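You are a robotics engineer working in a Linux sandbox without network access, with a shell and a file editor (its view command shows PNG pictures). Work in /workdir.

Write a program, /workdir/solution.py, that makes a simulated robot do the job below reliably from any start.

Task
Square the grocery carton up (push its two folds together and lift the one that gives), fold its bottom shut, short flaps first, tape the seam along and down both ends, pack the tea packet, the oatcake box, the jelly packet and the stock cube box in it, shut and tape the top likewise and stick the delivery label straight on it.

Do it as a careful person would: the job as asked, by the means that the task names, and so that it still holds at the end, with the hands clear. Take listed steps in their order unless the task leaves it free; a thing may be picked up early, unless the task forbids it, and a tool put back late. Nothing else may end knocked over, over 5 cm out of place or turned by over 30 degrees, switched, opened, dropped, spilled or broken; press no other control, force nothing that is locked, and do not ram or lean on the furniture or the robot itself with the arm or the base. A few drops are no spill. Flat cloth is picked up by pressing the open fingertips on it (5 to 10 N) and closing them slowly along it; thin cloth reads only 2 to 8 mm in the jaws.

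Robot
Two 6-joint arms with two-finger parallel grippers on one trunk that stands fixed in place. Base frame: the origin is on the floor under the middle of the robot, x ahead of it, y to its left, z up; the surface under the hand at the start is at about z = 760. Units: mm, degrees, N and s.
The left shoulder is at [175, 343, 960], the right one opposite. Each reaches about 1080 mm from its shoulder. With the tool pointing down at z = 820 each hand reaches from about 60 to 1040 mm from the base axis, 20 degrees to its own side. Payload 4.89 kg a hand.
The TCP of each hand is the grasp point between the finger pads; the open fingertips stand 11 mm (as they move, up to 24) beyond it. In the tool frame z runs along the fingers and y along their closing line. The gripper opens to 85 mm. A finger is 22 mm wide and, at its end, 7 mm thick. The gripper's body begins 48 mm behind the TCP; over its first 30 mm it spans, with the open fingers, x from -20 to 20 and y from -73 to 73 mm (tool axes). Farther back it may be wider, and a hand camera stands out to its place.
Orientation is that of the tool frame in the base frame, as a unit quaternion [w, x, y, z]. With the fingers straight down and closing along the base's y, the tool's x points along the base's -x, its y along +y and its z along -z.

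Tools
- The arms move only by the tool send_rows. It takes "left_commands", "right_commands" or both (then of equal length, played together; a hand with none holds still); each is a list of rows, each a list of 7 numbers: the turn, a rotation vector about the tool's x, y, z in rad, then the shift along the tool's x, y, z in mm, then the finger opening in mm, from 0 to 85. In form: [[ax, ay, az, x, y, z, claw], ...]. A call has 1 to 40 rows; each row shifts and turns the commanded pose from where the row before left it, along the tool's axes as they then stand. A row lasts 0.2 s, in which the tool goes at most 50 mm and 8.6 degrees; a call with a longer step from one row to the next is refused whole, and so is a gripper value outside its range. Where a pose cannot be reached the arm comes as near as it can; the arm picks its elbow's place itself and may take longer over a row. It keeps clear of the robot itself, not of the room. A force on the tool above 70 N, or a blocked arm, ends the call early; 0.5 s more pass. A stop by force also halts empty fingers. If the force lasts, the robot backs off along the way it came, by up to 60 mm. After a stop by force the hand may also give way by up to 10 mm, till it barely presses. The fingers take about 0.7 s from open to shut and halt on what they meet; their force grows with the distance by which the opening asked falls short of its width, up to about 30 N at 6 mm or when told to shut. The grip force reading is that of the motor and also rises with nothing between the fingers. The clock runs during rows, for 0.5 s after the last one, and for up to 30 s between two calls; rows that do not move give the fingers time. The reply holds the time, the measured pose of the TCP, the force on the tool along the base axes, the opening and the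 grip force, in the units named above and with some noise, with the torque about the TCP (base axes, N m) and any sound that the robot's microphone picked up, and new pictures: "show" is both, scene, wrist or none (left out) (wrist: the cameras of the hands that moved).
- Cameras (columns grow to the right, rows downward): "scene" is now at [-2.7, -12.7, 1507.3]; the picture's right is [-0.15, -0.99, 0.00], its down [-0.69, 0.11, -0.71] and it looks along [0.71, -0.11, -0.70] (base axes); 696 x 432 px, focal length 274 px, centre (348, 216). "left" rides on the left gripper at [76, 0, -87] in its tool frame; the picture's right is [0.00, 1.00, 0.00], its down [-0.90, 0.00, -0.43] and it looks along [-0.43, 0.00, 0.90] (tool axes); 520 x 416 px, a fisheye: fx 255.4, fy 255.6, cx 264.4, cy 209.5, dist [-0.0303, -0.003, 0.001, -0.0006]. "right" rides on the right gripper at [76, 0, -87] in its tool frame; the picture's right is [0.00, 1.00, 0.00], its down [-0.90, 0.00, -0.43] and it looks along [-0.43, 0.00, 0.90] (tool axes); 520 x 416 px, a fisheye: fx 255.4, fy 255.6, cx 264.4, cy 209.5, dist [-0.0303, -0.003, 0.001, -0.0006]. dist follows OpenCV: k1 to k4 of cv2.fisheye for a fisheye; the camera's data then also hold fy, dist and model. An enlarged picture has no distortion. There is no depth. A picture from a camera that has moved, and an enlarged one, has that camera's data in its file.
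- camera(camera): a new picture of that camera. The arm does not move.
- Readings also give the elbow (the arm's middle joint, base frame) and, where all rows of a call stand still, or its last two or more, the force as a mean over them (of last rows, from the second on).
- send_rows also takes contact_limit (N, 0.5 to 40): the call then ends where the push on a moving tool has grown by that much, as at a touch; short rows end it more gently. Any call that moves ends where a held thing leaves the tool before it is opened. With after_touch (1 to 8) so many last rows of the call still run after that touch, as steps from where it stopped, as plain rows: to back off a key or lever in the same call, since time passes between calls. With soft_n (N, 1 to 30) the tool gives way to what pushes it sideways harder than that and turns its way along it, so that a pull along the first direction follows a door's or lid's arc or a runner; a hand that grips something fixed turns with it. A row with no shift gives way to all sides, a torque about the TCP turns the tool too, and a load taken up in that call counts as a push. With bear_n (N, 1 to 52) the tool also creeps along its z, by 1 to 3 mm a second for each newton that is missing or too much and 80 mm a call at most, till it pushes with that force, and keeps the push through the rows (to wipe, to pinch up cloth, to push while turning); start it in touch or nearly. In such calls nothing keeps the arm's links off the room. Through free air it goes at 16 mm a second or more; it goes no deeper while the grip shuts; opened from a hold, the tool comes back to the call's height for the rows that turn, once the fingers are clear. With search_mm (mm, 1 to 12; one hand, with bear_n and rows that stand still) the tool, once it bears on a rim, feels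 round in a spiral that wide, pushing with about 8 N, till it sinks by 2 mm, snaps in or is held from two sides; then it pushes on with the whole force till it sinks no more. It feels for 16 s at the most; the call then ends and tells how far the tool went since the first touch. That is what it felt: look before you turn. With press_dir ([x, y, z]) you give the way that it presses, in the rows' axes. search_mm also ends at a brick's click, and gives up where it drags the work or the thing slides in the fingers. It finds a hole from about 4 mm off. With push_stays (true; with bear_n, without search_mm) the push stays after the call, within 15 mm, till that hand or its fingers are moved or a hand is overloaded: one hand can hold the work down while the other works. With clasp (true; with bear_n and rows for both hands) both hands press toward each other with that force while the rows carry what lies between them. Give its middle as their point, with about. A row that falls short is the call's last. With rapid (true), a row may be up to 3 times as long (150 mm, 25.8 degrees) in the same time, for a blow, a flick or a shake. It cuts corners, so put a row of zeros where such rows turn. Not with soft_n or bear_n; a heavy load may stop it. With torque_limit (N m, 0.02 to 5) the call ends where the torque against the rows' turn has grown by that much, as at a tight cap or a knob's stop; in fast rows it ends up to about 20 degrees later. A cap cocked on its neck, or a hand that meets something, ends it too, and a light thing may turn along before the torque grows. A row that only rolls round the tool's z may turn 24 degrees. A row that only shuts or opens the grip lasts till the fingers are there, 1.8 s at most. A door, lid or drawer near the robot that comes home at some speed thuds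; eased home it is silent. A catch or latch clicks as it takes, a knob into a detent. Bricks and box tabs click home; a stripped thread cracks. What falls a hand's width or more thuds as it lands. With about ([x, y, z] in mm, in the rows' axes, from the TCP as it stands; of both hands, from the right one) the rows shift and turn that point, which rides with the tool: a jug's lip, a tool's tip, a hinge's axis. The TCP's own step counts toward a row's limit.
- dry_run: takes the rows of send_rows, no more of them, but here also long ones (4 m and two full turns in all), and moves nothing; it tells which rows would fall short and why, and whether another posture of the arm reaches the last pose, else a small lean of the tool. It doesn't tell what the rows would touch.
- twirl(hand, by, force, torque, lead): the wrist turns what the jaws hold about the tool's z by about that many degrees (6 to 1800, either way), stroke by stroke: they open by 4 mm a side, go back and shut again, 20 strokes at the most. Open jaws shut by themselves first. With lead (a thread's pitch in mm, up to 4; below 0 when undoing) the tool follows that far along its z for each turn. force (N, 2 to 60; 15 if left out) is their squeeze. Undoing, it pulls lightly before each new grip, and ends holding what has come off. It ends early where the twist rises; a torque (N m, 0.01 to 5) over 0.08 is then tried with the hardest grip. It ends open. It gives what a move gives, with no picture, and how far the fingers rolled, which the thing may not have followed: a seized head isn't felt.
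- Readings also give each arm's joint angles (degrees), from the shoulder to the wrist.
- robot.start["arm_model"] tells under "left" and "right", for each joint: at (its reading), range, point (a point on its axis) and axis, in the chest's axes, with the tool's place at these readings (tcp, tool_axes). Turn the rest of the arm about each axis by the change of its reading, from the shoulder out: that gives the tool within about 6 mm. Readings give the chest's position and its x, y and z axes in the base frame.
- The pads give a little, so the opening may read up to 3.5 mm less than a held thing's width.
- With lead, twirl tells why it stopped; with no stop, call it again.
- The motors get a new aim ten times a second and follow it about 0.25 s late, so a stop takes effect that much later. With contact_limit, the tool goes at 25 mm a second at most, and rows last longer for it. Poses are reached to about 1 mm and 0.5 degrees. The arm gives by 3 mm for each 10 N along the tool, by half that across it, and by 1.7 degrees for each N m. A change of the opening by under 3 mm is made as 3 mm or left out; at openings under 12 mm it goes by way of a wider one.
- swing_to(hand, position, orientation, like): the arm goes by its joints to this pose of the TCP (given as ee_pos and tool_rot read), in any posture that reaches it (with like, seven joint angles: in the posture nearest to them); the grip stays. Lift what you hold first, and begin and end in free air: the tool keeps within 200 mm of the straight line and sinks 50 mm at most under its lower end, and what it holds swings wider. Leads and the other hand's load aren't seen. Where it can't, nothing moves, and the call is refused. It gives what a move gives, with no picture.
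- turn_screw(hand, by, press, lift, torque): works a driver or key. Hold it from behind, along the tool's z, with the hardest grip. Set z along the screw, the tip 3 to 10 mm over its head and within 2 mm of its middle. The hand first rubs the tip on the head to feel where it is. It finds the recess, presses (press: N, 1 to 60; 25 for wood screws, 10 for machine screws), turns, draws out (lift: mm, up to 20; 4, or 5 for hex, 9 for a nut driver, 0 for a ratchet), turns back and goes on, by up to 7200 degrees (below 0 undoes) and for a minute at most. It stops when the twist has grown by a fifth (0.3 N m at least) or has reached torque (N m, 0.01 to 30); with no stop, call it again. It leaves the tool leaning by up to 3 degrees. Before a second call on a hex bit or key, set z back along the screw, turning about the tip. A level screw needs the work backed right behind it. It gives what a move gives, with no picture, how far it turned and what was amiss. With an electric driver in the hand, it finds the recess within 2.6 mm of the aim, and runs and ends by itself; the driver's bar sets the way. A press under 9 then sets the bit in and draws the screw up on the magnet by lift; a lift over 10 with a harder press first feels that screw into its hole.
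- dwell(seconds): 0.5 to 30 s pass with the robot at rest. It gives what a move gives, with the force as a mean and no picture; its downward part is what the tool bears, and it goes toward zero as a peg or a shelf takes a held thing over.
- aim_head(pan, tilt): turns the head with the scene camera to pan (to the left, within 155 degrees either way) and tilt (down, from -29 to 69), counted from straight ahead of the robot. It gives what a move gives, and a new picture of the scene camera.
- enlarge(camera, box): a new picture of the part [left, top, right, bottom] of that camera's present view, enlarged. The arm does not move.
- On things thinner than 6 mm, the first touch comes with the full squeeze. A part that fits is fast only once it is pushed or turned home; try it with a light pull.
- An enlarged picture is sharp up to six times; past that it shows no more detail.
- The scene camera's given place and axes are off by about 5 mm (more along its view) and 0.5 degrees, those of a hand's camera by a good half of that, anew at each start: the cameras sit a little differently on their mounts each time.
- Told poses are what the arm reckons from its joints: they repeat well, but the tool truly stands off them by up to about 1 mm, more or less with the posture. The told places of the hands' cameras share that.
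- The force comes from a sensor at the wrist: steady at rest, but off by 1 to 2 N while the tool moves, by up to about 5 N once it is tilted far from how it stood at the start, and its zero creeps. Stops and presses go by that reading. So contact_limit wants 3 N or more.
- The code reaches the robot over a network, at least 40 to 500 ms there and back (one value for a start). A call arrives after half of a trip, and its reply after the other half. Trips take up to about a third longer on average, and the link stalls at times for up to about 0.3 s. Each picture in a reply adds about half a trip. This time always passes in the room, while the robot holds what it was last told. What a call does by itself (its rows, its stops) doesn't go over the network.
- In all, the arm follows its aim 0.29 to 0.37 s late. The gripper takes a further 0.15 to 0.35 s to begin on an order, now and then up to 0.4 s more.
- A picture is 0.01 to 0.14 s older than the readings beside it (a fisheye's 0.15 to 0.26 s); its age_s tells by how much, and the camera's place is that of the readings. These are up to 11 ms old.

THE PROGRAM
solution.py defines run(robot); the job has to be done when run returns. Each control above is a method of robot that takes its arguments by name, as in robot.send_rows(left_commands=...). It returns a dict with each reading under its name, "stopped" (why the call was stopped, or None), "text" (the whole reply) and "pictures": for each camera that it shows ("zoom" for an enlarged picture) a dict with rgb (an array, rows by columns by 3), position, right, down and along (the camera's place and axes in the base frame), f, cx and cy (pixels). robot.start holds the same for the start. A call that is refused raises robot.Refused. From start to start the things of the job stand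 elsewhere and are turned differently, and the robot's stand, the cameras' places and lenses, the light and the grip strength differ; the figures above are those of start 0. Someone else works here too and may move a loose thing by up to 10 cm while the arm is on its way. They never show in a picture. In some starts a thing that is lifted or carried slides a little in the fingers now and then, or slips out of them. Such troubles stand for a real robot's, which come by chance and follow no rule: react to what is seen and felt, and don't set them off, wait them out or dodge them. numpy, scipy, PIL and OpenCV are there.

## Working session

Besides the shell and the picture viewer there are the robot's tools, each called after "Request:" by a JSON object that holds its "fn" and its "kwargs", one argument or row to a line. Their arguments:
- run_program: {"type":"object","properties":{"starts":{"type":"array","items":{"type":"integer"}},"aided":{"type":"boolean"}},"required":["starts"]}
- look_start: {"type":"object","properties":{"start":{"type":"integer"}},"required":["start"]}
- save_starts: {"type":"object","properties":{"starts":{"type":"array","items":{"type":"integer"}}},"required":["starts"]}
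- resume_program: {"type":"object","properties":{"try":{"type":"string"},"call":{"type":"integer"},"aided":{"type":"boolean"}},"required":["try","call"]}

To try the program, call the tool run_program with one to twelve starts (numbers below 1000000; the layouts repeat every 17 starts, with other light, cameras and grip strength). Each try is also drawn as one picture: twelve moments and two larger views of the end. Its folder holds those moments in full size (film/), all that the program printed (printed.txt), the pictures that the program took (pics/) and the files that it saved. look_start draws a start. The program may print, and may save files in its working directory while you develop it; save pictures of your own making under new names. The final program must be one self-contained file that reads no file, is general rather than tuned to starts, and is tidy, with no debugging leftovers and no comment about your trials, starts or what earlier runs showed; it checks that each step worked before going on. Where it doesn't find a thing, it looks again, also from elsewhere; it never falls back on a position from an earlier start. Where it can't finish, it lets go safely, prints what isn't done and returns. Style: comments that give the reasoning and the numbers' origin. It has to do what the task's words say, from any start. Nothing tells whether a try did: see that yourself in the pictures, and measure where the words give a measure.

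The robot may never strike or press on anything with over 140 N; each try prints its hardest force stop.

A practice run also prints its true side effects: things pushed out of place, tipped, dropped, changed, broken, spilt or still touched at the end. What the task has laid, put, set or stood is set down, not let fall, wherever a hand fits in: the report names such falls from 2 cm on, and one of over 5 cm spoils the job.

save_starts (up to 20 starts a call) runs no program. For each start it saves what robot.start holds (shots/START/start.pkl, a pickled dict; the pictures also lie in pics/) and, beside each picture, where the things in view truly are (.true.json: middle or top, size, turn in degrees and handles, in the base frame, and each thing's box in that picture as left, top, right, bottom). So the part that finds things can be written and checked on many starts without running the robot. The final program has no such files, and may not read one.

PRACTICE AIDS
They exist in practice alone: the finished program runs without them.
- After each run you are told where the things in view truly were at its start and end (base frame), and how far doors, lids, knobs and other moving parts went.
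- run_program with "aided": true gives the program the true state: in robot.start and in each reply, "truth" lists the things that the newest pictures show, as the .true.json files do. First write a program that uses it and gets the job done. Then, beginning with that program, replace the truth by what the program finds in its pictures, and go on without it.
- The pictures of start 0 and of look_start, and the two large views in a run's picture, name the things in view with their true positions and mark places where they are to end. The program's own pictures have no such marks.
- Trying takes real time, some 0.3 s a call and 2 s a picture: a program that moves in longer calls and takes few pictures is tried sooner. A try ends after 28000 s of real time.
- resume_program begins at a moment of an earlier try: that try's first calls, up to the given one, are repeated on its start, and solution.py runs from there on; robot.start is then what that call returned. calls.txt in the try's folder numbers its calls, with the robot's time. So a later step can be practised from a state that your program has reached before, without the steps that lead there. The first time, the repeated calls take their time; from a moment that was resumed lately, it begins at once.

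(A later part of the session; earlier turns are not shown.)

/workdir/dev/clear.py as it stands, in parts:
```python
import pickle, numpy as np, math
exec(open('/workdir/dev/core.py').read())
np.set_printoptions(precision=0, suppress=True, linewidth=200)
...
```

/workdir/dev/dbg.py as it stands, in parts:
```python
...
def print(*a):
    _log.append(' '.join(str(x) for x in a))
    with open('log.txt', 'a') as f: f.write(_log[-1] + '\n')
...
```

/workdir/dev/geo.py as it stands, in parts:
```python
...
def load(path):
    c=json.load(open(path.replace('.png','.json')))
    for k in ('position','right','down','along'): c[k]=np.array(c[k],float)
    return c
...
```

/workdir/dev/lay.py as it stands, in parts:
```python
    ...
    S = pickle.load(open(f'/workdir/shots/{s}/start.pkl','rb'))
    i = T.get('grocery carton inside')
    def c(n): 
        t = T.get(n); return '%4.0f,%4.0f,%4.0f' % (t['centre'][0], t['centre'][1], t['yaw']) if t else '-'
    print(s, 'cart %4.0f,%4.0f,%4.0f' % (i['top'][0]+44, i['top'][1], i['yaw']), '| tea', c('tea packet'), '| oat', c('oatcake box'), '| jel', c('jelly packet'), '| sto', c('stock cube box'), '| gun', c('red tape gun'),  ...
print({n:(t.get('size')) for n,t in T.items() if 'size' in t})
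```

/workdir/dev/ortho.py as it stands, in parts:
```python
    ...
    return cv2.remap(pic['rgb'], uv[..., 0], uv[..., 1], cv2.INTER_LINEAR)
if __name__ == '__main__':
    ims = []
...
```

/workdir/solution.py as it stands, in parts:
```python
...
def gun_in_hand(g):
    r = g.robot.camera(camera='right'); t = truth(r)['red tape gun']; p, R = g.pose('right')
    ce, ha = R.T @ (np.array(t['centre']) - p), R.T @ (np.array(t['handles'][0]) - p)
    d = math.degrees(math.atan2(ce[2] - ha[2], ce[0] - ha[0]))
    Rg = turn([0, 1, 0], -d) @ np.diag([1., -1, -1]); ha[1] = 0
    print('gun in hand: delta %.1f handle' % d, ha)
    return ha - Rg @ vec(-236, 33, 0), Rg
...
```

```bash
cd /workdir/dev; mkdir -p old; cp core.py old/core0.py; cp dbg.py old/dbg0.py; mv e?.py e??.py c?.py base0.py old/; sed -i "s#/workdir/dev/core.py#/workdir/dev/old/core0.py#" clear.py
python3 - <<'EOF'
import pickle
S=pickle.load(open('/workdir/shots/0/start.pkl','rb'))
for h in ('left','right'):
    m=S['arm_model'][h]; print(h,m['at'],m['range'])
EOF
cat > core.py <<'EOF'
import math
import re

import cv2
import numpy as np
from scipy.optimize import least_squares
from scipy.spatial.transform import Rotation

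HANDS = ("left", "right")
SIDE = {"left": -1.0, "right": 1.0}
UP = np.array([0.0, 0.0, 1.0])
TABLE = 760.0


class Trouble(Exception):
    """A step did not go as it should."""


class Slipped(Trouble):
    """What a hand was carrying has left it."""


# ---------------------------------------------------------------- geometry

def sin(degrees):
    return math.sin(math.radians(degrees))


def cos(degrees):
    return math.cos(math.radians(degrees))


def vec(*a):
    return np.array(a, float)


def unit(v):
    v = np.asarray(v, float)
    return v / np.linalg.norm(v)


def turn(axis, degrees):
    return Rotation.from_rotvec(unit(axis) * math.radians(degrees)).as_matrix()


def turn_between(Ra, Rb):
    """The rotation vector, in Ra's axes, that takes Ra to Rb."""
    return Rotation.from_matrix(Ra.T @ Rb).as_rotvec()


def blend(a, b, t):
    """The pose that lies the fraction t of the way from pose a to pose b."""
    return a[0] + (b[0] - a[0]) * t, a[1] @ Rotation.from_rotvec(turn_between(a[1], b[1]) * t).as_matrix()


def shifted(pose, by):
    return (pose[0] + by, *pose[1:])


def frame(along, camera):
    """The tool orientation with the fingers along one direction and the camera as near to another side as can be."""
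    z = unit(along)
    y = unit(np.cross(z, camera))
    return np.column_stack([np.cross(y, z), y, z])


def tip_reach(opening):
    """How far the fingertips stand beyond the TCP: 11 mm open, 24 mm shut, on the arc of the 57 mm finger links."""
    return 24.0 - 56.9 + math.sqrt(57.15 ** 2 - (opening / 2 - 5.2) ** 2)


class Spot:
    """A level frame on the table: u to the right, v away from the robot (at the heading), h up."""

    def __init__(self, x, y, heading):
        self.x, self.y, self.heading = float(x), float(y), float(heading)
        self.V = vec(cos(heading), sin(heading), 0)
        self.U = np.cross(self.V, UP)
        self.axes = np.column_stack([self.U, self.V, UP])

    def at(self, u, v, h):
        return vec(self.x, self.y, TABLE) + self.axes @ vec(u, v, h)

    def local(self, point):
        return self.axes.T @ (point - self.at(0, 0, 0))

    def moved(self, u=0.0, v=0.0, by=0.0):
        return Spot(*self.at(u, v, 0)[:2], self.heading + by)

    def tip(self, point, along, camera, opening, corner=(0.0, 0.0)):
        """The pose that puts a point of the fingertips' end face (corner, in tool x and y) at a place of this frame."""
        R = self.axes @ frame(along, camera)
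        return self.at(*point) - R @ vec(*corner, tip_reach(opening)), R, opening

    def __repr__(self):
        return "(%.1f, %.1f, %.1f deg)" % (self.x, self.y, self.heading)


# ---------------------------------------------------------------- arms

class Arm:
    """Forward and inverse kinematics from the model that the robot gives at the start."""

    def __init__(self, start, hand):
        model = start["arm_model"][hand]
        chest = np.array(start["chest position"], float)
        self.live = [i for i, a in enumerate(model["axis"]) if np.linalg.norm(a) > 0.5]
        self.at = np.array(model["at"], float)[self.live]
        self.range = np.array(model["range"], float)[self.live]
        self.point = np.array(model["point"], float)[self.live] + chest
        self.axis = np.array([unit(model["axis"][i]) for i in self.live])
        self.tcp = np.array(model["tcp"], float) + chest
        self.tool = Rotation.from_matrix(np.array(model["tool_axes"], float).T).as_matrix()

    def forward(self, q):
        """The tool's place and orientation, and each joint's point and axis."""
        turns = Rotation.from_rotvec(self.axis * np.radians(q - self.at)[:, None]).as_matrix()
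        R, t = np.eye(3), np.zeros(3)
        points, axes = [], []
        for p, a, Ri in zip(self.point, self.axis, turns):
            points.append(R @ p + t)
            axes.append(R @ a)
            t = t + R @ (p - Ri @ p)
            R = R @ Ri
        return R @ self.tcp + t, R @ self.tool, np.array(points), np.array(axes)

    def follow(self, pose, q):
        """The joint angles for a pose near to the posture q, or None; 300 mm weigh as much as one radian."""
        q = np.array(q, float)
        for _ in range(60):
            p, R, points, axes = self.forward(q)
            error = np.r_[(pose[0] - p) / 300, R @ turn_between(R, pose[1])]
            if np.linalg.norm(error) < 1e-3:
                return q
            J = np.vstack([np.cross(axes, p - points).T / 300, axes.T])
            step = np.linalg.solve(J.T @ J + 1e-4 * np.eye(6), J.T @ error)
            q += np.degrees(step * min(1.0, 0.3 / np.abs(step).max()))
        return None

    def posture(self, pose):
        """The elbow-up joint angles for a pose, or None. The roll is left to the end, since only the last joint makes it."""
        q = vec(0, 30, 90, 120, 90, 0)
        p, R = self.forward(q)[:2]
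        swung = Rotation.align_vectors([pose[1][:, 2]], [R[:, 2]])[0].as_matrix() @ R
        for t in np.linspace(0.2, 1, 5):
            q = self.follow(blend((p, R), (pose[0], swung), t), q)
            if q is None:
                return None
        q[5] += math.degrees(turn_between(swung, pose[1]) @ swung.T @ self.forward(q)[3][5])
        q[5] = (q[5] + 180) % 360 - 180
        return q


class Rig:
    """Moves the hands through poses (position, orientation[, opening]) given in the base frame."""

    def __init__(self, robot):
        self.robot = robot
        self.now = robot.start
        self.arm = {h: Arm(robot.start, h) for h in HANDS}
        self.aim = {h: self.pose(h) for h in HANDS}
        self.opening = {h: min(85.0, self.width(h)) for h in HANDS}
        self.carries = {h: None for h in HANDS}
        self.heard = ""

    def pose(self, hand):
        w, x, y, z = self.now[hand + "_tool_rot"]
        return np.array(self.now[hand + "_ee_pos"], float), Rotation.from_quat([x, y, z, w]).as_matrix()

    def force(self, hand):
        return np.array(self.now[hand + "_ft_force"], float)

    def width(self, hand):
        return float(self.now[hand + "_width"])

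    def settle(self, hands=HANDS):
        """Take the measured poses as the commanded ones: right in free air and after a stop."""
        for hand in hands:
            self.aim[hand] = self.pose(hand)

    def subdivide(self, paths, step, spin):
        """Each hand's poses row by row; the hands reach their n-th waypoints together."""
        last = {h: (*self.aim[h], self.opening[h]) for h in paths}
        rows = {h: [] for h in paths}
        for k in range(max(map(len, paths.values()))):
            goals = {h: (*path[min(k, len(path) - 1)], last[h][2])[:3] for h, path in paths.items()}
            count = max(max(np.linalg.norm(goals[h][0] - last[h][0]) / step,
                            math.degrees(np.linalg.norm(turn_between(last[h][1], goals[h][1]))) / spin) for h in paths)
            count = max(1, math.ceil(count - 1e-6))
            for h in paths:
                rows[h] += [(*blend(last[h], goals[h], i / count), goals[h][2]) for i in range(1, count + 1)]
            last = goals
        return rows

    def send(self, poses, **options):
        commands = {}
        for hand, path in poses.items():
            commands[hand + "_commands"] = rows = []
            for p, R, opening in path:
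                p0, R0 = self.aim[hand]
                rows.append([*turn_between(R0, R).tolist(), *(R0.T @ (p - p0)).tolist(), float(opening)])
                self.aim[hand], self.opening[hand] = (p, R), opening
        self.now = self.robot.send_rows(**commands, **options)
        self.heard += " ".join(re.findall(r"heard:.*", self.now["text"]))

    def move(self, left=(), right=(), step=45.0, spin=8.0, **options):
        """Play the hands' waypoints together. True if a touch ended the move (only with contact_limit)."""
        paths = {h: list(path) for h, path in zip(HANDS, (left, right)) if len(path)}
        while all(paths.values()):
            poses = self.subdivide(paths, step, spin)
            self.send({h: rows[:40] for h, rows in poses.items()}, **options)
            stop, done = self.now["stopped"], 40
            if stop or "out of reach" in self.now["text"]:
                self.settle()
                if not stop:
                    raise Trouble("an arm could not reach where it had to go")
                let_go = re.search(r"row (\d+) \((left|right) hand\): the held thing left", stop)
                if not let_go:
                    if "contact_limit" in options:
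                        return True
                    raise Trouble("an arm met something on its way")
                # The robot also reports this when two open fingers just lift off a surface.
                if self.carries[let_go[2]]:
                    raise Slipped("the %s slipped out of the fingers" % self.carries[let_go[2]])
                done = int(let_go[1]) - 1
            paths = {h: rows[done:] for h, rows in poses.items()}
        return False

    def route(self, hand, waypoints):
        """Straight lines through the waypoints, with the turns that the joints would make, so that none runs out."""
        arm, path = self.arm[hand], []
        last, q0 = self.aim[hand], np.array(self.now[hand + "_joint angles"], float)[arm.live]
        for goal in waypoints:
            q1 = arm.posture(goal)
            if q1 is None:
                raise Trouble("a place is out of the %s arm's reach" % hand)
            for t in (0.25, 0.5, 0.75):
                path.append((last[0] + (goal[0] - last[0]) * t, arm.forward(q0 + (q1 - q0) * t)[1], *goal[2:]))
            path.append(goal)
            last, q0 = goal, q1
        return path

    def travel(self, left=(), right=(), **options):
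        """A move through free air, which ends at rest."""
        ways = {h: way for h, way in zip(HANDS, (left, right)) if len(way)}
        self.settle(ways)
        return self.move(**{h: self.route(h, way) + [way[-1]] for h, way in ways.items()}, **options)

    def together(self, pairs, **options):
        left, right = zip(*pairs)
        return self.move(left=left, right=right, **options)

    def here(self, hand, by=(0, 0, 0), opening=None):
        """The hand's commanded pose, shifted."""
        return self.aim[hand][0] + by, self.aim[hand][1], self.opening[hand] if opening is None else opening

    def grip(self, **openings):
        """Set the fingers and wait for them: they start up to 0.75 s late."""
        self.move(**{h: [self.here(h, opening=o)] * 4 for h, o in openings.items()})

    def touch(self, hand, by, limit=4.0, step=2.0):
        """Feel along a line. How far the hand went until it touched, or None."""
        start = self.pose(hand)[0]
        if self.move(**{hand: [self.here(hand, by)]}, step=step, contact_limit=limit):
            return float((self.pose(hand)[0] - start) @ unit(by))
        return None
EOF
cat > job.py <<'EOF'


# ---------------------------------------------------------------- the job

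LENGTH, WIDTH, WALL, FLAP, BOARD = 240.0, 170.0, 101.0, 86.0, 3.5
END, FLANK = LENGTH / 2 + BOARD, WIDTH / 2 + BOARD
MIDDLE = {"bottom": WALL / 2 + FLAP - 0.5, "top": WALL / 2 + BOARD - 1.25}
FINGER = 11.0
ROLLER = 12.5
GUN_GRIP = vec(-178, 33, 5)
GUN_HEIGHT = 29.0
GUN_TO_TOOL = np.diag([1.0, -1.0, -1.0])
GOODS = {"tea packet": (110, 52, 40), "oatcake box": (115, 50, 40), "jelly packet": (85, 54, 28), "stock cube box": (75, 48, 26)}
STACK = {"tea packet": -52.0, "oatcake box": -52.0, "jelly packet": 62.0, "stock cube box": 62.0}
BASE = Spot(0, 0, 0)


class Job(Eyes):
    def steps(self):
        return [("look round", self.survey),
                ("open the carton", self.open_tube),
                ("square the carton", self.overbend),
                ("stand it bottom up", self.stand_bottom_up),
                ("fold the bottom flaps", lambda: self.fold_flaps("bottom")),
                ("tape the bottom", lambda: self.tape("bottom")),
                ("turn it upright", self.turn_upright),
                *[("pack the " + name, lambda name=name: self.pack(name)) for name in GOODS],
                ("fold the top flaps", lambda: self.fold_flaps("top")),
                ("tape the top", lambda: self.tape("top")),
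                ("stick the label on", self.stick_label)]

    def home(self, hand):
        return BASE.tip((SIDE[hand] * 400, 560, 330), -UP, (0, -1, 0), 85)

    def rest(self, *hands):
        self.travel(**{h: [self.home(h)] for h in hands})

    def survey(self):
        self.travel(**{h: [self.here(h, UP * max(0, 1090 - self.aim[h][0][2])), self.home(h)] for h in HANDS})
        self.find_goods()
        self.find_flat()
        middle = self.carton.at(WIDTH / 2, 0, 0)
        self.work = Spot(middle[0] - 45, middle[1] * 0.4 - 10, 28)

    # ------------------------------------------------------------ squaring

    def open_tube(self):
        row = np.mean([self.carton.local(s.at(0, 0, 0))[0] for s in self.goods.values()])
        lack = row + 85 + 38 + LENGTH / 2
        if lack > 2:
            self.slide_flat(lack)
            self.find_flat()
        c = self.carton

        def stop(u, h=0.0, lean=7.0):
            return c.tip((u - 2 * FINGER * cos(lean), -20, h), (sin(lean), 0, -cos(lean)), (-1, 0, 0), 40, (FINGER, 0))

        def push(u, h=0.0):
            return c.tip((u, -20, h + 2 * FINGER * sin(25)), (-sin(25), 0, -cos(25)), (-1, 0, 0), 40, (FINGER, 0))

        left, right = -LENGTH / 2 - 6, LENGTH / 2 + WIDTH + 8
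        self.travel(left=[stop(left, 200), stop(left, 30)], right=[push(right, 200), push(right, 30)])
        self.settle()
        self.move(left=[stop(left, 18)] * 2, right=[push(right, 18)] * 2)
        for hand in HANDS:
            went = self.touch(hand, -UP * 22, 3)
            if went is None or went < 15.5:
                raise Trouble("a finger did not reach the table beside the carton's fold")
        if self.touch("right", -c.U * 30, 5) is None:
            raise Trouble("the fingers did not find the carton's folds")
        left_at, right_at = self.aim["left"][0] - stop(0)[0], self.aim["right"][0] - push(0)[0]

        def folds(angle):
            shift = min(90.0, WIDTH * (1 - cos(angle)))
            squeeze = np.interp(angle, [12, 30], [9.5, 2])
            lean = np.interp(angle, [20, 50, 95], [7, 12, 35])
            rise = WIDTH * (sin(angle) - sin(2)) + np.interp(angle, [2, 10], [0, 3])
            return (shifted(stop(shift, 0, lean), left_at),
                    shifted(push(shift - squeeze - WIDTH * (1 - cos(angle)), rise), right_at))

        self.together([folds(2)] * 3)
        for angles in (np.arange(3, 21), np.arange(24, 101, 4)):
            if self.together([folds(a) for a in angles], step=10, contact_limit=20):
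                raise Trouble("the carton did not give")
        arc = [self.here("right", WIDTH * (c.U * (cos(a) - cos(100)) + UP * (sin(a) - sin(100)))) for a in range(96, 47, -4)]
        self.move(right=arc, step=12)
        self.move(right=[self.here("right", c.U * 35 - UP * 10)], step=4)
        self.move(left=[self.here("left", -c.U * 10), self.here("left", -c.U * 20 + UP * 200)], right=[self.here("right", c.U * 10), self.here("right", c.U * 10 + UP * 120)])
        self.carton, self.skew = c.moved(u=90 - 6), 35.0

    def slide_flat(self, by):
        c = self.carton
        poses = [c.tip((u, 0, 30), -UP, (0, -1, 0), 60) for u in (-70, 230)]
        self.travel(left=[shifted(poses[0], UP * 150), poses[0]], right=[shifted(poses[1], UP * 150), poses[1]])
        for hand in HANDS:
            if self.touch(hand, -UP * 30, 4, 3) is None:
                raise Trouble("the flat carton is not under the fingers")
        press = -UP * 3
        self.together([[self.here(h, d) for h in HANDS] for d in [press] * 2 + [press + c.U * (by + 1)] * 3 + [c.U * by + UP * 10]], step=6)
        self.together([[self.here(h, UP * 150) for h in HANDS]])
        self.carton = c.moved(u=by)

    def overbend(self):
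        self.find_lying()
        c = self.carton

        def pin(v, h):
            return c.tip((20, v, h), (0, sin(50), -cos(50)), (0, -1, 0), 50, (FINGER, 0))

        def wall(angle, gap=0.0):
            if angle < 90:
                u, h = WIDTH * cos(angle) + BOARD * sin(angle), WIDTH * sin(angle) - 20
            else:
                u, h = 150 * cos(angle) + BOARD * sin(angle), 150 * sin(angle) - BOARD * cos(angle)
            return c.tip((LENGTH / 2 + u + gap, 0, BOARD + h), -UP, (-1, 0, 0), 50, (FINGER, 0))

        end = -WALL / 2 - FLAP
        self.travel(left=[pin(end - 65, 150), pin(end - 30, 12)], right=[shifted(wall(self.skew, 25), UP * 150), wall(self.skew, 25)])
        self.move(left=[pin(end + 9, 12)] * 2)
        if self.touch("left", -UP * 15) is None:
            raise Trouble("the fingers did not find the flap to hold the carton by")
        self.move(left=[self.here("left", -UP * 5)] * 2)
        self.move(right=[wall(a) for a in np.linspace(self.skew, 126, 18)], step=12)
        self.move(right=[wall(a) for a in (130, 134, 138, 140, 140, 140)], step=4)
        self.move(right=[wall(a) for a in np.linspace(130, 56, 16)], step=12)
        self.move(left=[self.here("left", UP * 25), self.here("left", UP * 40 - c.V * 80), self.here("left", UP * 250 - c.V * 80)],
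                  right=[self.here("right", c.U * 20), self.here("right", c.U * 40 + UP * 80), self.here("right", c.U * 40 + UP * 160)])
        self.skew = 82.0

    # ------------------------------------------------------------ turning it over

    def carry_over(self, hold, start, goal, lift):
        """Lift the carton, tip its near side up by a quarter turn and lower it till it stands."""
        (a, low_a), (b, low_b) = start, goal

        def between(t, h):
            spot = Spot(a.x + (b.x - a.x) * t, a.y + (b.y - a.y) * t, a.heading + (b.heading - a.heading) * t)
            return hold(spot.at(0, 0, h), spot.axes @ turn((1, 0, 0), -90 * t))

        self.together([between(0, lift)], step=15)
        self.together([between(t, lift) for t in np.linspace(0, 1, 19)[1:]])
        self.together([between(1, low_b + 12)] * 2, step=15)
        if not self.together([between(1, low_b - 8)], step=2, contact_limit=4):
            raise Trouble("the carton did not come to stand on the table")

    def stand_bottom_up(self):
        self.find_lying()
        c, skew = self.carton, self.skew

        def pinch(middle, axes, skew=90.0, back=0.0, opening=0.0):
            along, out = vec(cos(skew), 0, sin(skew)), vec(sin(skew), 0, -cos(skew))
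            R = axes @ frame((0, 1, 0), -along)
            return [(middle + axes @ (SIDE[h] * (vec(LENGTH / 2, 0, 0) + out * BOARD / 2) + along * 22 - vec(0, 122 + back, 0)), R, opening)
                    for h in HANDS]

        middle = c.at(WIDTH / 2 * cos(skew), 0, BOARD + WIDTH / 2 * sin(skew))
        before = pinch(middle, c.axes, skew, 50, 44)
        above = [(p + UP * 150, turn(c.U, -35) @ R, o) for p, R, o in before]
        self.travel(left=[above[0], before[0]], right=[above[1], before[1]])
        self.settle()
        if self.together([pinch(middle, c.axes, skew, 0, 44)], step=5, contact_limit=8):
            raise Trouble("a finger met the edge of a flap")
        self.grip(left=0, right=0)
        if not all(1.5 < self.width(h) < 6 for h in HANDS):
            raise Trouble("a short flap is not between the fingers")
        self.carries = dict.fromkeys(HANDS, "carton")
        self.together([pinch(middle + UP * 30, c.axes, skew), pinch(middle + UP * 50, c.axes)], step=10)
        self.carry_over(pinch, (Spot(*middle[:2], c.heading), FLANK), (self.work, MIDDLE["bottom"]), 180)
        self.carries = dict.fromkeys(HANDS)
        self.grip(left=40, right=40)
        self.together([[self.here(h, UP * 60) for h in HANDS]])
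        self.carton = self.work

    def clasp_and_tip(self, start, goal, slant):
        c, height = start

        def clasp(middle, axes, reach):
            poses = []
            for hand in HANDS:
                out = vec(SIDE[hand], 0, 0)
                R = axes @ frame(vec(0, sin(slant), -cos(slant)) * cos(30) - out * sin(30), out)
                poses.append((middle + axes @ out * reach - R @ vec(-FINGER, 0, tip_reach(70)), R, 70))
            return poses

        middle = c.at(0, 0, height)
        beside = clasp(middle, c.axes, END + 15)
        above = [(p + UP * 170 + SIDE[h] * c.U * 20, turn(c.U, 40 - slant) @ R, o) for h, (p, R, o) in zip(HANDS, beside)]
        self.travel(left=[above[0], beside[0]], right=[above[1], beside[1]])
        self.settle()
        if not self.together([clasp(middle, c.axes, END - 8)], step=2, contact_limit=4):
            raise Trouble("the carton is not between the hands")
        apart = (self.aim["right"][0] - beside[1][0] - self.aim["left"][0] + beside[0][0]) @ c.U
        reach = END + 15 + apart / 2 - 2.5
        self.together([clasp(middle, c.axes, reach)] * 3, step=2)
        self.carry_over(lambda at, axes: clasp(at, axes, reach), start, goal, 180)
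        self.together([[self.here(h, SIDE[h] * goal[0].U * 15) for h in HANDS]] * 2, step=5)
        self.together([[self.here(h, SIDE[h] * goal[0].U * 30 + UP * 170) for h in HANDS]])
        self.carton = goal[0]

    def turn_upright(self):
        self.find_box("bottom", "shut")
        lying = Spot(self.work.x + 55, self.work.y - 20, 0)
        self.clasp_and_tip((self.carton, MIDDLE["bottom"]), (lying, FLANK), 70)
        self.clasp_and_tip((lying, FLANK), (self.work, MIDDLE["top"]), 85)

    # ------------------------------------------------------------ folding

    def fold_flaps(self, end):
        self.find_box(end, "open")
        c, rim = self.carton, MIDDLE[end] + WALL / 2

        def against(out, aside, angle, far, along, camera, opening=0.0, gap=0.0):
            """A fingertip on the outer face of the flap on the side `out`, `far` from its crease."""
            out, R = vec(*out, 0), frame(along, camera)
            crease = out * (vec(END, FLANK, 0) - BOARD / 2) + np.abs(np.cross(out, UP)) * aside + UP * (rim - BOARD * abs(out[0]))
            up, normal = UP * cos(angle) - out * sin(angle), out * cos(angle) + UP * sin(angle)
            half = BOARD if opening else 2 * BOARD
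            clear = BOARD / 2 + gap + FINGER * abs(normal @ R[:, 0]) + half * abs(normal @ R[:, 1])
            finger = (opening / 2 + BOARD) * np.sign(out @ R[:, 1]) if opening else 0.0
            return c.tip(crease + up * far + normal * clear, along, camera, opening, (0, finger))

        def shorts(angle, gap=0.0):
            lead = min(angle * 1.45, 95.0)
            return (against((-1, 0), 45, lead, 64, (sin(25), 0, -cos(25)), (-1, 0, 0), gap=gap),
                    against((1, 0), -48, angle, np.interp(angle, [60, 90], [68, 75.75]), (0, -sin(10), -cos(10)), (0, -1, 0), 85, gap))

        def long(hand, angle, gap=0.0):
            side = SIDE[hand]
            return against((0, -side), side * 55, angle, np.interp(angle, [0, 60], [74, 58]), (-side * sin(30), 0, -cos(30)), (0, -1, 0), gap=gap)

        left, right = shorts(0, 15)
        self.travel(left=[shifted(left, UP * 70), left], right=[shifted(right, UP * 50), right])
        self.settle()
        if self.together([shorts(a) for a in np.arange(0, 93, 4)], step=5, contact_limit=16):
            raise Trouble("the short flaps jammed")
        self.move(left=[self.here("left", UP * 20), self.here("left", UP * 115 - c.U * 30)], step=20)
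        for hand in HANDS:
            outside = long(hand, 0, 15)
            self.travel(**{hand: [shifted(outside, UP * 50), outside]})
            if self.move(**{hand: [long(hand, a) for a in np.arange(0, 97, 6)]}, step=5, contact_limit=18):
                raise Trouble("a long flap jammed")
            if hand == "left":
                self.move(right=[self.here("right", UP * 20), self.here("right", UP * 120 + c.U * 20)], step=20)
        self.together([[long(h, a) for h in HANDS] for a in np.arange(90, 29, -10)], step=12)
        self.together([[self.here(h, UP * 60 + SIDE[h] * c.U * 80) for h in HANDS]])

    # ------------------------------------------------------------ taping

    def gun_pose(self, place, axes):
        offset, tilt = self.gun_in_hand
        R = axes @ tilt.T
        return place - R @ offset, R, 0.0

    def take_gun(self):
        self.find_gun()
        gun = self.gun
        axes = np.column_stack([gun.V, -gun.U, UP])
        place, R = gun.at(0, 0, GUN_HEIGHT) + axes @ GUN_GRIP, axes @ GUN_TO_TOOL
        R = turn(UP, max(0.0, self.arm["right"].posture((place, R))[5] % 360 - 171)) @ R
        self.travel(right=[(place + UP * 200, R, 50), (place + UP * 45, R, 50)])
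        self.settle(["right"])
        if self.move(right=[(place, R, 50)], step=5, contact_limit=8):
            raise Trouble("the fingers met the tape gun")
        self.grip(right=0)
        if not 17 < self.width("right") < 26:
            raise Trouble("the tape gun's handle is not between the fingers")
        self.carries["right"] = "tape gun"
        self.gun_in_hand = -GUN_TO_TOOL @ GUN_GRIP, GUN_TO_TOOL
        axes = R @ GUN_TO_TOOL
        self.gun_rest = place - axes @ GUN_GRIP, axes
        self.move(right=[self.here("right", UP * 30)], step=6)
        self.move(right=[self.here("right", UP * 270)], step=25)

    def return_gun(self):
        place, axes = self.gun_rest
        self.travel(right=[self.gun_pose(place + UP * 300, axes)])
        self.measure_gun()
        self.travel(right=[self.gun_pose(place + UP * 20, axes)], step=25)
        if self.touch("right", -UP * 30, 7) is None:
            raise Trouble("the tape gun did not come to lie on the table")
        self.carries["right"] = None
        self.grip(right=50)
        self.move(right=[self.here("right", UP * 250)])

    def tape(self, end):
        self.find_box(end, "ajar")
        c, top = self.carton, MIDDLE[end] + WALL / 2 + BOARD / 2
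        self.rest("left")
        self.take_gun()

        def gun(u, h, tilt):
            nose = c.U * sin(tilt) - UP * cos(tilt)
            return self.gun_pose(c.at(u, 0, h), np.column_stack([nose, np.cross(nose, c.V), -c.V]))

        def hold(h):
            return c.tip((-85, 0, h), (sin(25), 0, -cos(25)), (-1, 0, 0), 66, (FINGER, 0))

        wall, low = END + ROLLER, top - 56
        self.travel(right=[gun(wall + 40, top + 90, -48), gun(wall + 12, low, -48)], step=30)
        self.measure_gun()
        self.travel(left=[hold(top + 110), hold(top + 65)])
        self.move(left=[hold(top - 9)] * 2, step=6)
        self.heard = ""
        self.move(right=[gun(wall + 6, low, -48)] + [gun(wall - 3, low, -48)] * 3, step=3)
        self.move(right=[gun(wall - 3, top - 3, -48)], step=4)
        corner = [(ROLLER + np.interp(a, [0, 30], [-3, 2]), a) for a in range(0, 91, 10)]
        self.move(right=[gun(END - 1 + r * cos(a), top + r * sin(a), -48 + a * 0.53) for r, a in corner], step=4)
        self.move(right=[gun(110, top + ROLLER + 1.5, 0)] + [gun(110, top + ROLLER - 3.5, 0)] * 2, step=4)
        self.move(right=[gun(10, top + ROLLER - 3.5, 0)], step=6)
        self.move(left=[self.here("left", UP * 30), self.here("left", UP * 60 - c.U * 60)], step=15)
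        aside = c.tip((-85, 68, top + 25), (0.8, -0.9, -1), UP, 0)
        wait = shifted(aside, c.V * 40 + UP * 60 - c.U * 120)
        self.travel(left=[shifted(self.home("left"), UP * 60)])
        self.move(right=[gun(-112, top + ROLLER - 3.5, 0)], step=6)
        self.move(right=[gun(-112, top + ROLLER - 3.5, t) for t in range(0, 53, 4)])
        self.travel(left=[wait, aside])
        self.move(left=[self.here("left", -UP * 25)] * 2, step=5)
        corner = [(ROLLER + np.interp(a, [0, 30, 90], [-3.5, 1, 0]), a) for a in range(0, 91, 10)]
        self.move(right=[gun(-END - r * sin(a), top - 2 + r * cos(a), 52) for r, a in corner], step=4)
        self.move(right=[gun(-wall + 3, top - 8, 52)] * 2, step=4)
        self.move(right=[gun(-wall + 3, low, 52)] * 2, step=4)
        self.move(right=[gun(-wall - 20, low, 52), gun(-wall - 75, low + 80, 52)], step=10)
        self.move(left=[self.here("left", UP * 25)], step=10)
        self.travel(left=[wait, shifted(self.home("left"), UP * 60)])
        self.travel(right=[gun(-wall - 40, top + 60, 40), gun(0, top + 60, 0), gun(wall + 40, top + 90, -48)])
        self.return_gun()

    # ------------------------------------------------------------ packing

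    def pack(self, name):
        self.find_box("top", "open")
        self.rest("right")
        c, (_, wide, high), u = self.carton, GOODS[name], STACK[name]
        inward = -np.sign(u)
        self.find_good(name)
        good = self.goods[name]
        depth, offset = 19.0, 12.0 * inward
        above = good.tip((offset, 0, 4 + high + 25), -UP, (inward, 0, 0), wide + 18)
        self.travel(left=[shifted(above, UP * 120), above])
        if self.touch("left", -UP * (25 + depth), 8, 5) is not None:
            raise Trouble("the fingers met the " + name)
        self.grip(left=wide - 4)
        self.carries["left"] = name
        self.move(left=[self.here("left", UP * 40)], step=10)
        floor = 2 * BOARD + sum(GOODS[n][2] for n in self.packed if STACK[n] == u)
        over = c.tip((u + offset, 0, MIDDLE["top"] + WALL / 2 + FLAP + 25 + high - depth), -UP, (inward, 0, 0), wide - 4)
        self.travel(left=[self.here("left", UP * (over[0][2] - self.aim["left"][0][2])), over], step=30)
        down = over[0][2] - tip_reach(wide) - (TABLE + floor + high - depth)
        went = self.touch("left", -UP * (down + 8), 4, 5)
        if went is None or went < down - 8:
            raise Trouble("the %s did not go down into the carton" % name)
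        self.carries["left"] = None
        self.grip(left=wide + 12)
        self.move(left=[(over[0], over[1])], step=25)
        self.packed.append(name)
        self.rest("left")

    def stick_label(self):
        pass
EOF
```

```text
left [-56.24, -17.37, 0.0, 121.84, 104.42, 90.02, -56.25] [[-170.0, 170.0], [-95.0, 112.0], [0.0, 0.0], [2.0, 164.0], [-66.0, 273.0], [-170.0, 170.0], [-175.0, 175.0]]
right [2.92, 9.62, 0.0, 94.85, 104.45, 90.02, 2.92] [[-170.0, 170.0], [-95.0, 112.0], [0.0, 0.0], [2.0, 164.0], [-66.0, 273.0], [-170.0, 170.0], [-175.0, 175.0]]
```

```bash
cd /workdir/dev; sed -i 's/"top": WALL \/ 2 + BOARD - 1.25}/"top": WALL \/ 2 + BOARD \/ 2}/' job.py
cat > eyes0.py <<'EOF'


CAMERA_AT = vec(76, 0, -87)


class Eyes(Rig):
    def __init__(self, robot):
        super().__init__(robot)
        self.goods, self.packed = {}, []

    def view(self, hand, target, distance, heading):
        side = vec(cos(heading), sin(heading), 0)
        R = frame(side * sin(10) - UP * cos(10), side)
        pose = target + (UP - side * 0.06) * distance - R @ CAMERA_AT, R, 85
        high = max(pose[0][2], self.aim[hand][0][2])
        way = [self.here(hand, UP * (high - self.aim[hand][0][2])), shifted(pose, UP * (high - pose[0][2])), pose]
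        self.travel(**{hand: way})
        return self.picture(hand)

    def picture(self, hand):
        self.now = self.robot.camera(camera=hand)
        return self.now["pictures"][hand]

    def find_goods(self):
        self.view("left", vec(720, 280, 800), 350, 0); self.true_goods(); self.rest("left")

    def find_good(self, name):
        self.view("left", self.goods[name].at(0, 0, 40), 200, -20); self.true_goods()

    def find_flat(self):
        self.view("right", self.carton.at(85, 0, 7) if hasattr(self, "carton") else vec(750, -40, 767), 350, 30); self.true_tube(); self.rest("right")

    def find_lying(self):
        c = self.carton
        self.view("right", c.at(85 * cos(self.skew), 0, 170 * sin(self.skew)), 280, 30); self.true_tube(); self.rest("right")

    def find_box(self, end, state, hand="right"):
        c = self.carton
        self.rest(*[h for h in HANDS if h != hand and not self.carries[h]])
        self.view(hand, c.at(0, 0, MIDDLE[end] + WALL / 2 + {"open": 86, "ajar": 30, "shut": 10}[state]), 215, c.heading + (20 if hand == "right" else 0)); self.true_box()

    def find_gun(self):
        self.view("right", vec(740, -380, 810), 280, 15); self.true_gun()

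    def measure_gun(self):
        self.picture("right"); self.true_gun_in_hand()
EOF
cat > dbg.py <<'EOF'


import json, pickle, os, sys, time
np.set_printoptions(precision=1, suppress=True, linewidth=250)
def log(*a):
    with open('log.txt', 'a') as f: f.write(' '.join(str(x) for x in a) + '\n')
def fmt(v): return ','.join('%.1f' % x for x in v)
def truth(r): return {t['name'].replace('grocery carton ', ''): t for t in r.get('truth', [])}
def tr(r):
    T = truth(r); out = []
    for n in sorted(T):
        t = T[n]
        if 'now' in t: out.append('%s=%.0f' % (''.join(w[0] for w in n.split()), t['now']))
        elif n == 'inside': out.append('in %s y%s' % (t.get('top'), t.get('yaw')))
    return ' '.join(out)
def caller():
    f = sys._getframe(2); names = []
    while f:
        n = f.f_code.co_name
        if n not in ('send', 'move', 'call', 'together', 'travel', '<lambda>', 'run', 'picture', 'run_steps') and f.f_globals is globals(): names.append('%s:%d' % (n, f.f_lineno))
        f = f.f_back
    return '<'.join(names[:2])
class Counted:
    def __init__(s, robot, n=0): s._r = robot; s.n = n; s.start = robot.start; s.Refused = robot.Refused; s.job = None
    def __getattr__(s, name):
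        f = getattr(s._r, name)
        def call(**kw):
            s.n += 1; r = f(**kw); g = s.job; who = caller()
            line = '%d t%.0f %s' % (s.n, r['t'], who)
            if name == 'send_rows':
                for h in HANDS:
                    F = np.array(r[h + '_ft_force'])
                    if h + '_commands' in kw or np.linalg.norm(F) > 6.5:
                        p = np.array(r[h + '_ee_pos']); e = p - g.aim[h][0]
                        line += ' |%s %s' % (h[0], ','.join('%.0f' % x for x in p)) + (' e' + fmt(e) if np.abs(e).max() > 1.5 else '') + ' F' + fmt(F) + ' w%.0f' % r[h + '_width']
            else:
                line += ' ' + name + ' ' + tr(r)
                for k, p in r['pictures'].items():
                    pickle.dump(dict(pic=p, truth=truth(r), who=who, now={k: v for k, v in r.items() if k not in ('pictures', 'truth')}, state=snapshot(g)), open('pic_%03d.pkl' % s.n, 'wb'))
            odd = [l[:160] for l in r['text'].splitlines() if not l.startswith(('t:', 'left_', 'right_', 'chest', 'head pan', 'left joints', 'right joints'))]
            log(line, *(odd if name == 'send_rows' else []))
            return r
        return call
def snapshot(g):
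    def enc(v):
        if isinstance(v, Spot): return ('Spot', v.x, v.y, v.heading)
        if isinstance(v, dict): return {k: enc(x) for k, x in v.items()}
        return v
    return {k: enc(v) for k, v in g.__dict__.items() if k not in ('robot', 'now', 'arm')}
def restore(g, s):
    def dec(v):
        if isinstance(v, tuple) and len(v) == 4 and isinstance(v[0], str) and v[0] == 'Spot': return Spot(*v[1:])
        if isinstance(v, dict): return {k: dec(x) for k, x in v.items()}
        return v
    g.__dict__.update({k: dec(v) for k, v in s.items()})
def shot(g, box=(250, 110, 430, 250)):
    try: return g.robot.enlarge(camera='scene', box=list(box))
    except Exception as e: log('no shot', e)
def wrap(a, about=0.0, period=180.0): return (a - about + period / 2) % period - period / 2 + about
class Truth:
    def true_goods(s):
        for n, t in truth(s.now).items():
            if n in GOODS: s.goods[n] = Spot(*t['centre'][:2], wrap(t['yaw'] + 90))
    def true_tube(s):
        T = truth(s.now); i = T['inside']; c = Spot(*i['top'][:2], i['yaw'] + 90).moved(v=44.3)
        s.carton = c; s.skew = T['left wall']['now'] if 'left wall' in T else 180 - T['back wall']['now']
    def true_box(s):
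        i = truth(s.now)['inside']; s.carton = Spot(*i['top'][:2], wrap(i['yaw'] + 90))
    def true_gun(s):
        t = truth(s.now)['red tape gun']; g = Spot(*t['handles'][0][:2], t['yaw']); s.gun = g.moved(u=33, v=236)
    def true_gun_in_hand(s):
        t = truth(s.now)['red tape gun']; p, R = s.pose('right')
        ce, ha = R.T @ (np.array(t['centre']) - p), R.T @ (np.array(t['handles'][0]) - p)
        d = math.degrees(math.atan2(ce[2] - ha[2], ce[0] - ha[0]))
        Rg = turn([0, 1, 0], -d) @ np.diag([1., -1, -1]); log('gun in hand: delta %.1f handle' % d, ha); ha[1] = 0
        s.gun_in_hand = ha - Rg @ vec(-236, 33, 0), Rg
class Dev(Job, Truth): pass
def run_steps(robot, source=None, first=0, last=99, cls=None, after=None):
    c = Counted(robot)
    if source:
        s = pickle.load(open('/workdir/runs/%s/ck_%d.pkl' % (source, first), 'rb'))
        c.start = {**s['start'], **robot.start}; c.n = s['n']
    g = (cls or Dev)(c); c.job = g
    if source: restore(g, s['state'])
    for i, (name, step) in enumerate(g.steps()):
        if i < first: continue
        pickle.dump(dict(n=c.n, state=snapshot(g), start={k: c.start[k] for k in ('arm_model', 'chest position')}), open('ck_%d.pkl' % i, 'wb'))
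        log('==== STEP', i, name, 'from call', c.n, 'real %.0f' % (time.time() % 100000))
        if i > last: break
        try: step()
        except Exception as e:
            import traceback; log(traceback.format_exc(limit=-4)); shot(g); return g
        if after: after(g)
    return g
EOF
cat > fake.py <<'EOF'
import sys, pickle, json, glob, collections
src = ''.join(open('/workdir/dev/' + f).read() for f in ('core.py', 'eyes0.py', 'job.py', 'dbg.py')); exec(compile(src, 'sol', 'exec'))
open('/tmp/sol.py', 'w').write(src)
def seg(a, b, r, name): return [(a + (b - a) * t, r, name) for t in np.linspace(0, 1, max(2, int(np.linalg.norm(b - a) / 20)))]
def body(A, q, op):
    p, R, P, _ = A.forward(q); z = R[:, 2]; wc = p - 242 * z
    lat = unit(P[4] - P[3]); d5 = unit(wc - P[4])
    s = seg(P[2], P[3], 40, 'fore') + seg(P[3] - lat * 15, P[4], 42, 'w1') + seg(P[4] - d5 * 15, wc, 42, 'w2') + seg(wc - z * 15, p - 135 * z, 39, 'w3')
    s += seg(P[2] - lat * 10, P[2] + lat * 135, 60, 'elbow')
    k = np.interp(op, [0, 85], [62, 75]); zk = np.interp(op, [0, 85], [-62, -38])
    for sy in (-1, 1):
        for sx in (-1, 1):
            s += [(p + R @ vec(sx * 8, sy * (k - 8), zk), 8, 'knuckle'), (p + R @ vec(sx * 12, sy * 35, -90), 8, 'palm')]
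        s += [(p + R @ vec(0, sy * (op / 2 + 5), -5), 8, 'finger')]
    for zz in (-98, -110): s += [(p + R @ vec(84, 0, zz), 14, 'cam'), (p + R @ vec(-42, 0, zz), 13, 'block')]
    return s, p, R
def arr(b): return np.array([x[0] for x in b]), np.array([x[1] for x in b], float)
def gap(a, b):
    (Pa, ra), (Pb, rb) = arr(a), arr(b)
    D = np.linalg.norm(Pa[:, None] - Pb[None], axis=2) - ra[:, None] - rb[None]
    i, j = np.unravel_index(D.argmin(), D.shape); return D[i, j], a[i][2] + '-' + b[j][2]
def boxgap(b, spot, size, h0=0):
    P, r = arr(b); L = (P - spot.at(0, 0, h0 + size[2] / 2)) @ spot.axes
    D = np.linalg.norm(np.maximum(np.abs(L) - np.array(size) / 2, 0), axis=1) - r; i = D.argmin(); return D[i], b[i][2]
def gunbody(o, RG):
    s = seg(o + RG @ vec(-285, 33, 0), o + RG @ vec(-165, 33, 0), 17, 'handle') + [(o + RG @ vec(0, 0, c), 13, 'roller') for c in (-14, 14)]
    return s + [(o + RG @ vec(-106 + 42 * cos(a), 60 + 42 * sin(a), c), 13, 'roll') for a in range(0, 360, 30) for c in (-14, 14)]
class Fake:
    class Refused(Exception): pass
    def __init__(s, n):
        s.start = pickle.load(open(f'/workdir/shots/{n}/start.pkl', 'rb')); s.A = {h: Arm(s.start, h) for h in HANDS}
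        s.q = {h: s.A[h].at.copy() for h in HANDS}; s.p = {h: s.A[h].forward(s.q[h])[:2] for h in HANDS}; s.op = dict(left=85, right=85); s.T = {}
        for f in glob.glob(f'/workdir/shots/{n}/pics/*.true.json'):
            for t in json.load(open(f))['things']: s.T[t['name']] = t
        t = s.T['tea packet']['centre']; s.dx = 70 * (t[0] > 680); s.dy = 70 * (t[1] > 290)
        s.T.setdefault('red tape gun', dict(centre=[758, -327], handles=[[664, -344]], yaw=-1))
        s.bad = collections.OrderedDict(); s.calls = s.rows = 0; s.start = {**s.start, **s.reply()}
    def reply(s, stopped=None):
        r = dict(t=0, stopped=stopped, text='', pictures=dict(left=None, right=None))
        for h in HANDS:
            x, y, z, w = Rotation.from_matrix(s.p[h][1]).as_quat(); q = s.q[h]
            r.update({h + '_ee_pos': s.p[h][0], h + '_tool_rot': [w, x, y, z], h + '_ft_force': [0, 0, 0], h + '_joint angles': [q[0], q[1], 0, *q[2:]]})
            r[h + '_width'] = s.op[h] or (22 if 'gun' in getattr(s, 'who', '') else 3.6)
        return r
    def camera(s, camera): return s.reply()
    def flag(s, kind, val, what=''):
        k = (s.step, s.who, kind)
        if k not in s.bad or val < s.bad[k][0]: s.bad[k] = (val, what)
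    def send_rows(s, left_commands=None, right_commands=None, contact_limit=None, **kw):
        s.who = caller(); C = {h: c for h, c in zip(HANDS, (left_commands, right_commands)) if c}; n = len(next(iter(C.values()))); s.calls += 1
        stop = None
        if contact_limit and contact_limit <= 7:
            d = np.linalg.norm(next(iter(C.values()))[0][3:6])
            if n < 40: n -= int(4 / d + 0.5); stop = 'touch'
        for i in range(n):
            s.rows += 1
            for h, c in C.items():
                r = c[i]; p, R = s.p[h]
                assert np.linalg.norm(r[3:6]) <= 50 and np.linalg.norm(r[:3]) <= math.radians(8.6)
                s.p[h] = p + R @ np.array(r[3:6]), R @ Rotation.from_rotvec(r[:3]).as_matrix(); s.op[h] = r[6]
                q = s.A[h].follow(s.p[h], s.q[h])
                if q is None: s.flag(h + ' UNREACHABLE', -1, fmt(s.p[h][0])); continue
                if np.abs(q - s.q[h]).max() > 25: s.flag(h + ' jump', -np.abs(q - s.q[h]).max(), fmt(q))
                s.q[h] = q; m = np.minimum(q - s.A[h].range[:, 0], s.A[h].range[:, 1] - q)
                if q[2] < 28: s.flag(h + ' elbow', q[2])
                m[2] = 99
                if m.min() < 3: s.flag(h + ' limit', m.min(), fmt(q))
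                if min(abs(q[4]), 180 - abs(q[4])) < 20: s.flag(h + ' singular', abs(q[4]))
            if i % 2 and i < n - 1: continue
            g = s.job; B = {}
            for h in HANDS: B[h], p, R = body(s.A[h], s.q[h], s.op[h])
            if g.carries['right'] == 'tape gun':
                B['right'] = B['right'] + gunbody(p + R @ g.gun_in_hand[0], R @ g.gun_in_hand[1])
            d, w = gap(B['left'], B['right'])
            if d < 25: s.flag('arms', d, w)
            lab = s.T['delivery label']
            obs = dict(table=(Spot(950 + s.dx, -300 + s.dy, 0), (1400, 800, 40), -40), leaflet=(Spot(1015 + s.dx, -90 + s.dy, 0), (420, 200, 100), 0), leaflet2=(Spot(1040 + s.dx, -90 + s.dy, 0), (420, 200, 265), 0),
                       goods=(Spot(760 + s.dx, 247 + s.dy, 0), (125, 300, 44), 0), feeder=(Spot(lab['centre'][0] + 26, lab['centre'][1], 0), (120, 120, 75), 0))
            t = s.T['red tape gun']
            if g.carries['right'] != 'tape gun': obs['gun'] = (Spot(t['centre'][0] + 50, t['centre'][1], t['yaw']), (125, 200, 58), 0)
            if hasattr(g, 'carton') and not s.step.startswith(('look', 'open', 'square', 'stand', 'turn')):
                rim = MIDDLE['bottom' if 'bottom' in s.step else 'top'] + 50.5
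                obs['carton'] = (g.carton, (247, 177, rim), 0)
                if s.step.startswith('pack'):
                    del obs['carton']
                    for k in (-1, 1): obs['end%d' % k] = (g.carton.moved(u=k * 122), (3.5, 177, rim + 86), 0); obs['flank%d' % k] = (g.carton.moved(v=k * 87), (247, 3.5, rim + 86), 0)
            for h in C:
                b = [x for x in B[h] if x[2] not in ('finger', 'roller')]
                for name, o in obs.items():
                    d, w = boxgap(b, *o)
                    if d < 12: s.flag(h + ' ' + name, d, w)
        return s.reply(stop)
class Kin(Job):
    def true_goods(s):
        for n in GOODS: t = s.robot.T[n]; s.goods[n] = Spot(*t['centre'][:2], wrap(t['yaw'] + 90))
    def true_tube(s):
        if not hasattr(s, 'carton'): i = s.robot.T['grocery carton inside']; s.carton = Spot(*i['top'][:2], i['yaw'] + 90).moved(v=44.3); s.skew = 2
    def true_box(s): pass
    def true_gun(s): t = s.robot.T['red tape gun']; s.gun = Spot(*t['handles'][0][:2], t['yaw']).moved(u=33, v=236)
    def true_gun_in_hand(s): pass
if __name__ == '__main__':
    allbad = collections.OrderedDict(); only = [a for a in sys.argv[1:] if not a.isdigit()]
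    for n in [int(a) for a in sys.argv[1:] if a.isdigit()]:
        r = Fake(n); g = Kin(r); r.job = g
        for name, step in g.steps():
            r.step = name
            try: step()
            except Trouble as e: print(n, name, 'TROUBLE', e, r.who); g.carries = dict.fromkeys(HANDS); g.carton = g.work
        print(n, 'calls', r.calls, 'rows', r.rows, 'work', g.work)
        for k, v in r.bad.items():
            k = (k[1], k[2]); e = allbad.setdefault(k, [v[0], v[1], set()]); e[2].add(n)
            if v[0] < e[0]: e[:2] = v
    for k, e in allbad.items(): print('%-42s %-18s %6.0f %s %s' % (*k, e[0], e[1], sorted(e[2])))
EOF
time python3 fake.py 0 7 10
```

```text
0 calls 219 rows 3174 work (696.2, -38.1, 28.0 deg)
7 fold the bottom flaps TROUBLE a place is out of the right arm's reach rest:348<find_box:305
7 pack the tea packet TROUBLE a place is out of the right arm's reach rest:348<find_box:305
7 pack the oatcake box TROUBLE a place is out of the right arm's reach rest:348<find_box:305
7 pack the jelly packet TROUBLE a place is out of the right arm's reach rest:348<find_box:305
7 pack the stock cube box TROUBLE a place is out of the right arm's reach rest:348<find_box:305
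7 fold the top flaps TROUBLE a place is out of the right arm's reach rest:348<find_box:305
7 calls 138 rows 1737 work (743.9, -54.2, 28.0 deg)
10 calls 219 rows 3178 work (688.5, -8.8, 28.0 deg)
view:283<find_goods:291                    left limit             -4 0.6,8.1,96.1,114.2,90.1,-179.4 [0, 7, 10]
rest:348<find_goods:291                    left limit              3 0.2,8.1,97.5,115.2,90.3,-172.3 [0, 7, 10]
touch:264<open_tube:378                    right gun               1 knuckle [0, 7, 10]
touch:264<open_tube:381                    right gun               1 knuckle [0, 7, 10]
open_tube:395<<module>:107                 left goods             -1 cam [0, 10]
open_tube:400<<module>:107                 left goods             -1 cam [0, 7, 10]
stand_bottom_up:471<<module>:107           right limit            -4 21.9,62.2,124.8,277.0,117.9,8.0 [0, 7]
stand_bottom_up:473<<module>:107           right limit            -3 21.5,62.1,124.4,276.5,117.5,8.0 [0, 7]
grip:259<stand_bottom_up:475               right limit             2 18.3,61.8,119.7,271.5,114.3,8.0 [0]
stand_bottom_up:479<<module>:107           right limit             2 18.3,60.2,120.5,270.7,114.3,8.0 [0]
fold_flaps:546<<module>:107                arms                   22 knuckle-knuckle [0, 10]
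fold_flaps:552<<module>:107                arms                   25 knuckle-w3 [0, 10]
take_gun:583<tape:601                      right table             8 roll [0, 7, 10]
tape:637<<module>:107                      arms                   14 knuckle-handle [0, 7, 10]
touch:264<return_gun:591                   right table            -4 roll [0, 7, 10]
grip:259<return_gun:594                    right gun              10 knuckle [0, 7, 10]
clasp_and_tip:500<turn_upright:516         left table            -33 w1 [0, 7, 10]
clasp_and_tip:500<turn_upright:516         right table           -16 w1 [0, 7, 10]
clasp_and_tip:502<turn_upright:516         left table            -34 w1 [0, 7, 10]
clasp_and_tip:502<turn_upright:516         right table           -16 w1 [0, 7, 10]
clasp_and_tip:506<turn_upright:516         left table            -34 w1 [0, 7, 10]
clasp_and_tip:506<turn_upright:516         right table           -16 w1 [0, 7, 10]
carry_over:452<clasp_and_tip:507           left table            -21 w1 [0, 7, 10]
carry_over:452<clasp_and_tip:507           right table           -15 w2 [0, 7, 10]
tape:611<<module>:107                      right feeder           -6 w1 [0]
tape:611<<module>:107                      right table           -14 w2 [0, 7, 10]
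tape:616<<module>:107                      right table           -14 w2 [0, 7, 10]
tape:616<<module>:107                      right feeder           -3 w1 [0]
tape:617<<module>:107                      right table           -10 w2 [0, 7, 10]
tape:617<<module>:107                      right feeder            5 w1 [0]
tape:619<<module>:107                      right feeder           12 w1 [0]
open_tube:393<<module>:107                 right gun               1 knuckle [7]
open_tube:395<<module>:107                 right gun               5 knuckle [7]
tape:634<<module>:107                      arms                   22 fore-handle [7, 10]
tape:635<<module>:107                      arms                   25 fore-handle [7]
tape:636<<module>:107                      arms                    7 knuckle-handle [7]
view:283<find_box:306                      right elbow            24  [7]
stand_bottom_up:471<<module>:107           left limit              0 22.2,61.7,120.9,272.6,103.2,-8.0 [10]
stand_bottom_up:473<<module>:107           left limit              1 22.0,61.7,120.3,272.0,103.0,-8.0 [10]
real	0m9.731s
user	0m9.743s
sys	0m0.068s
```

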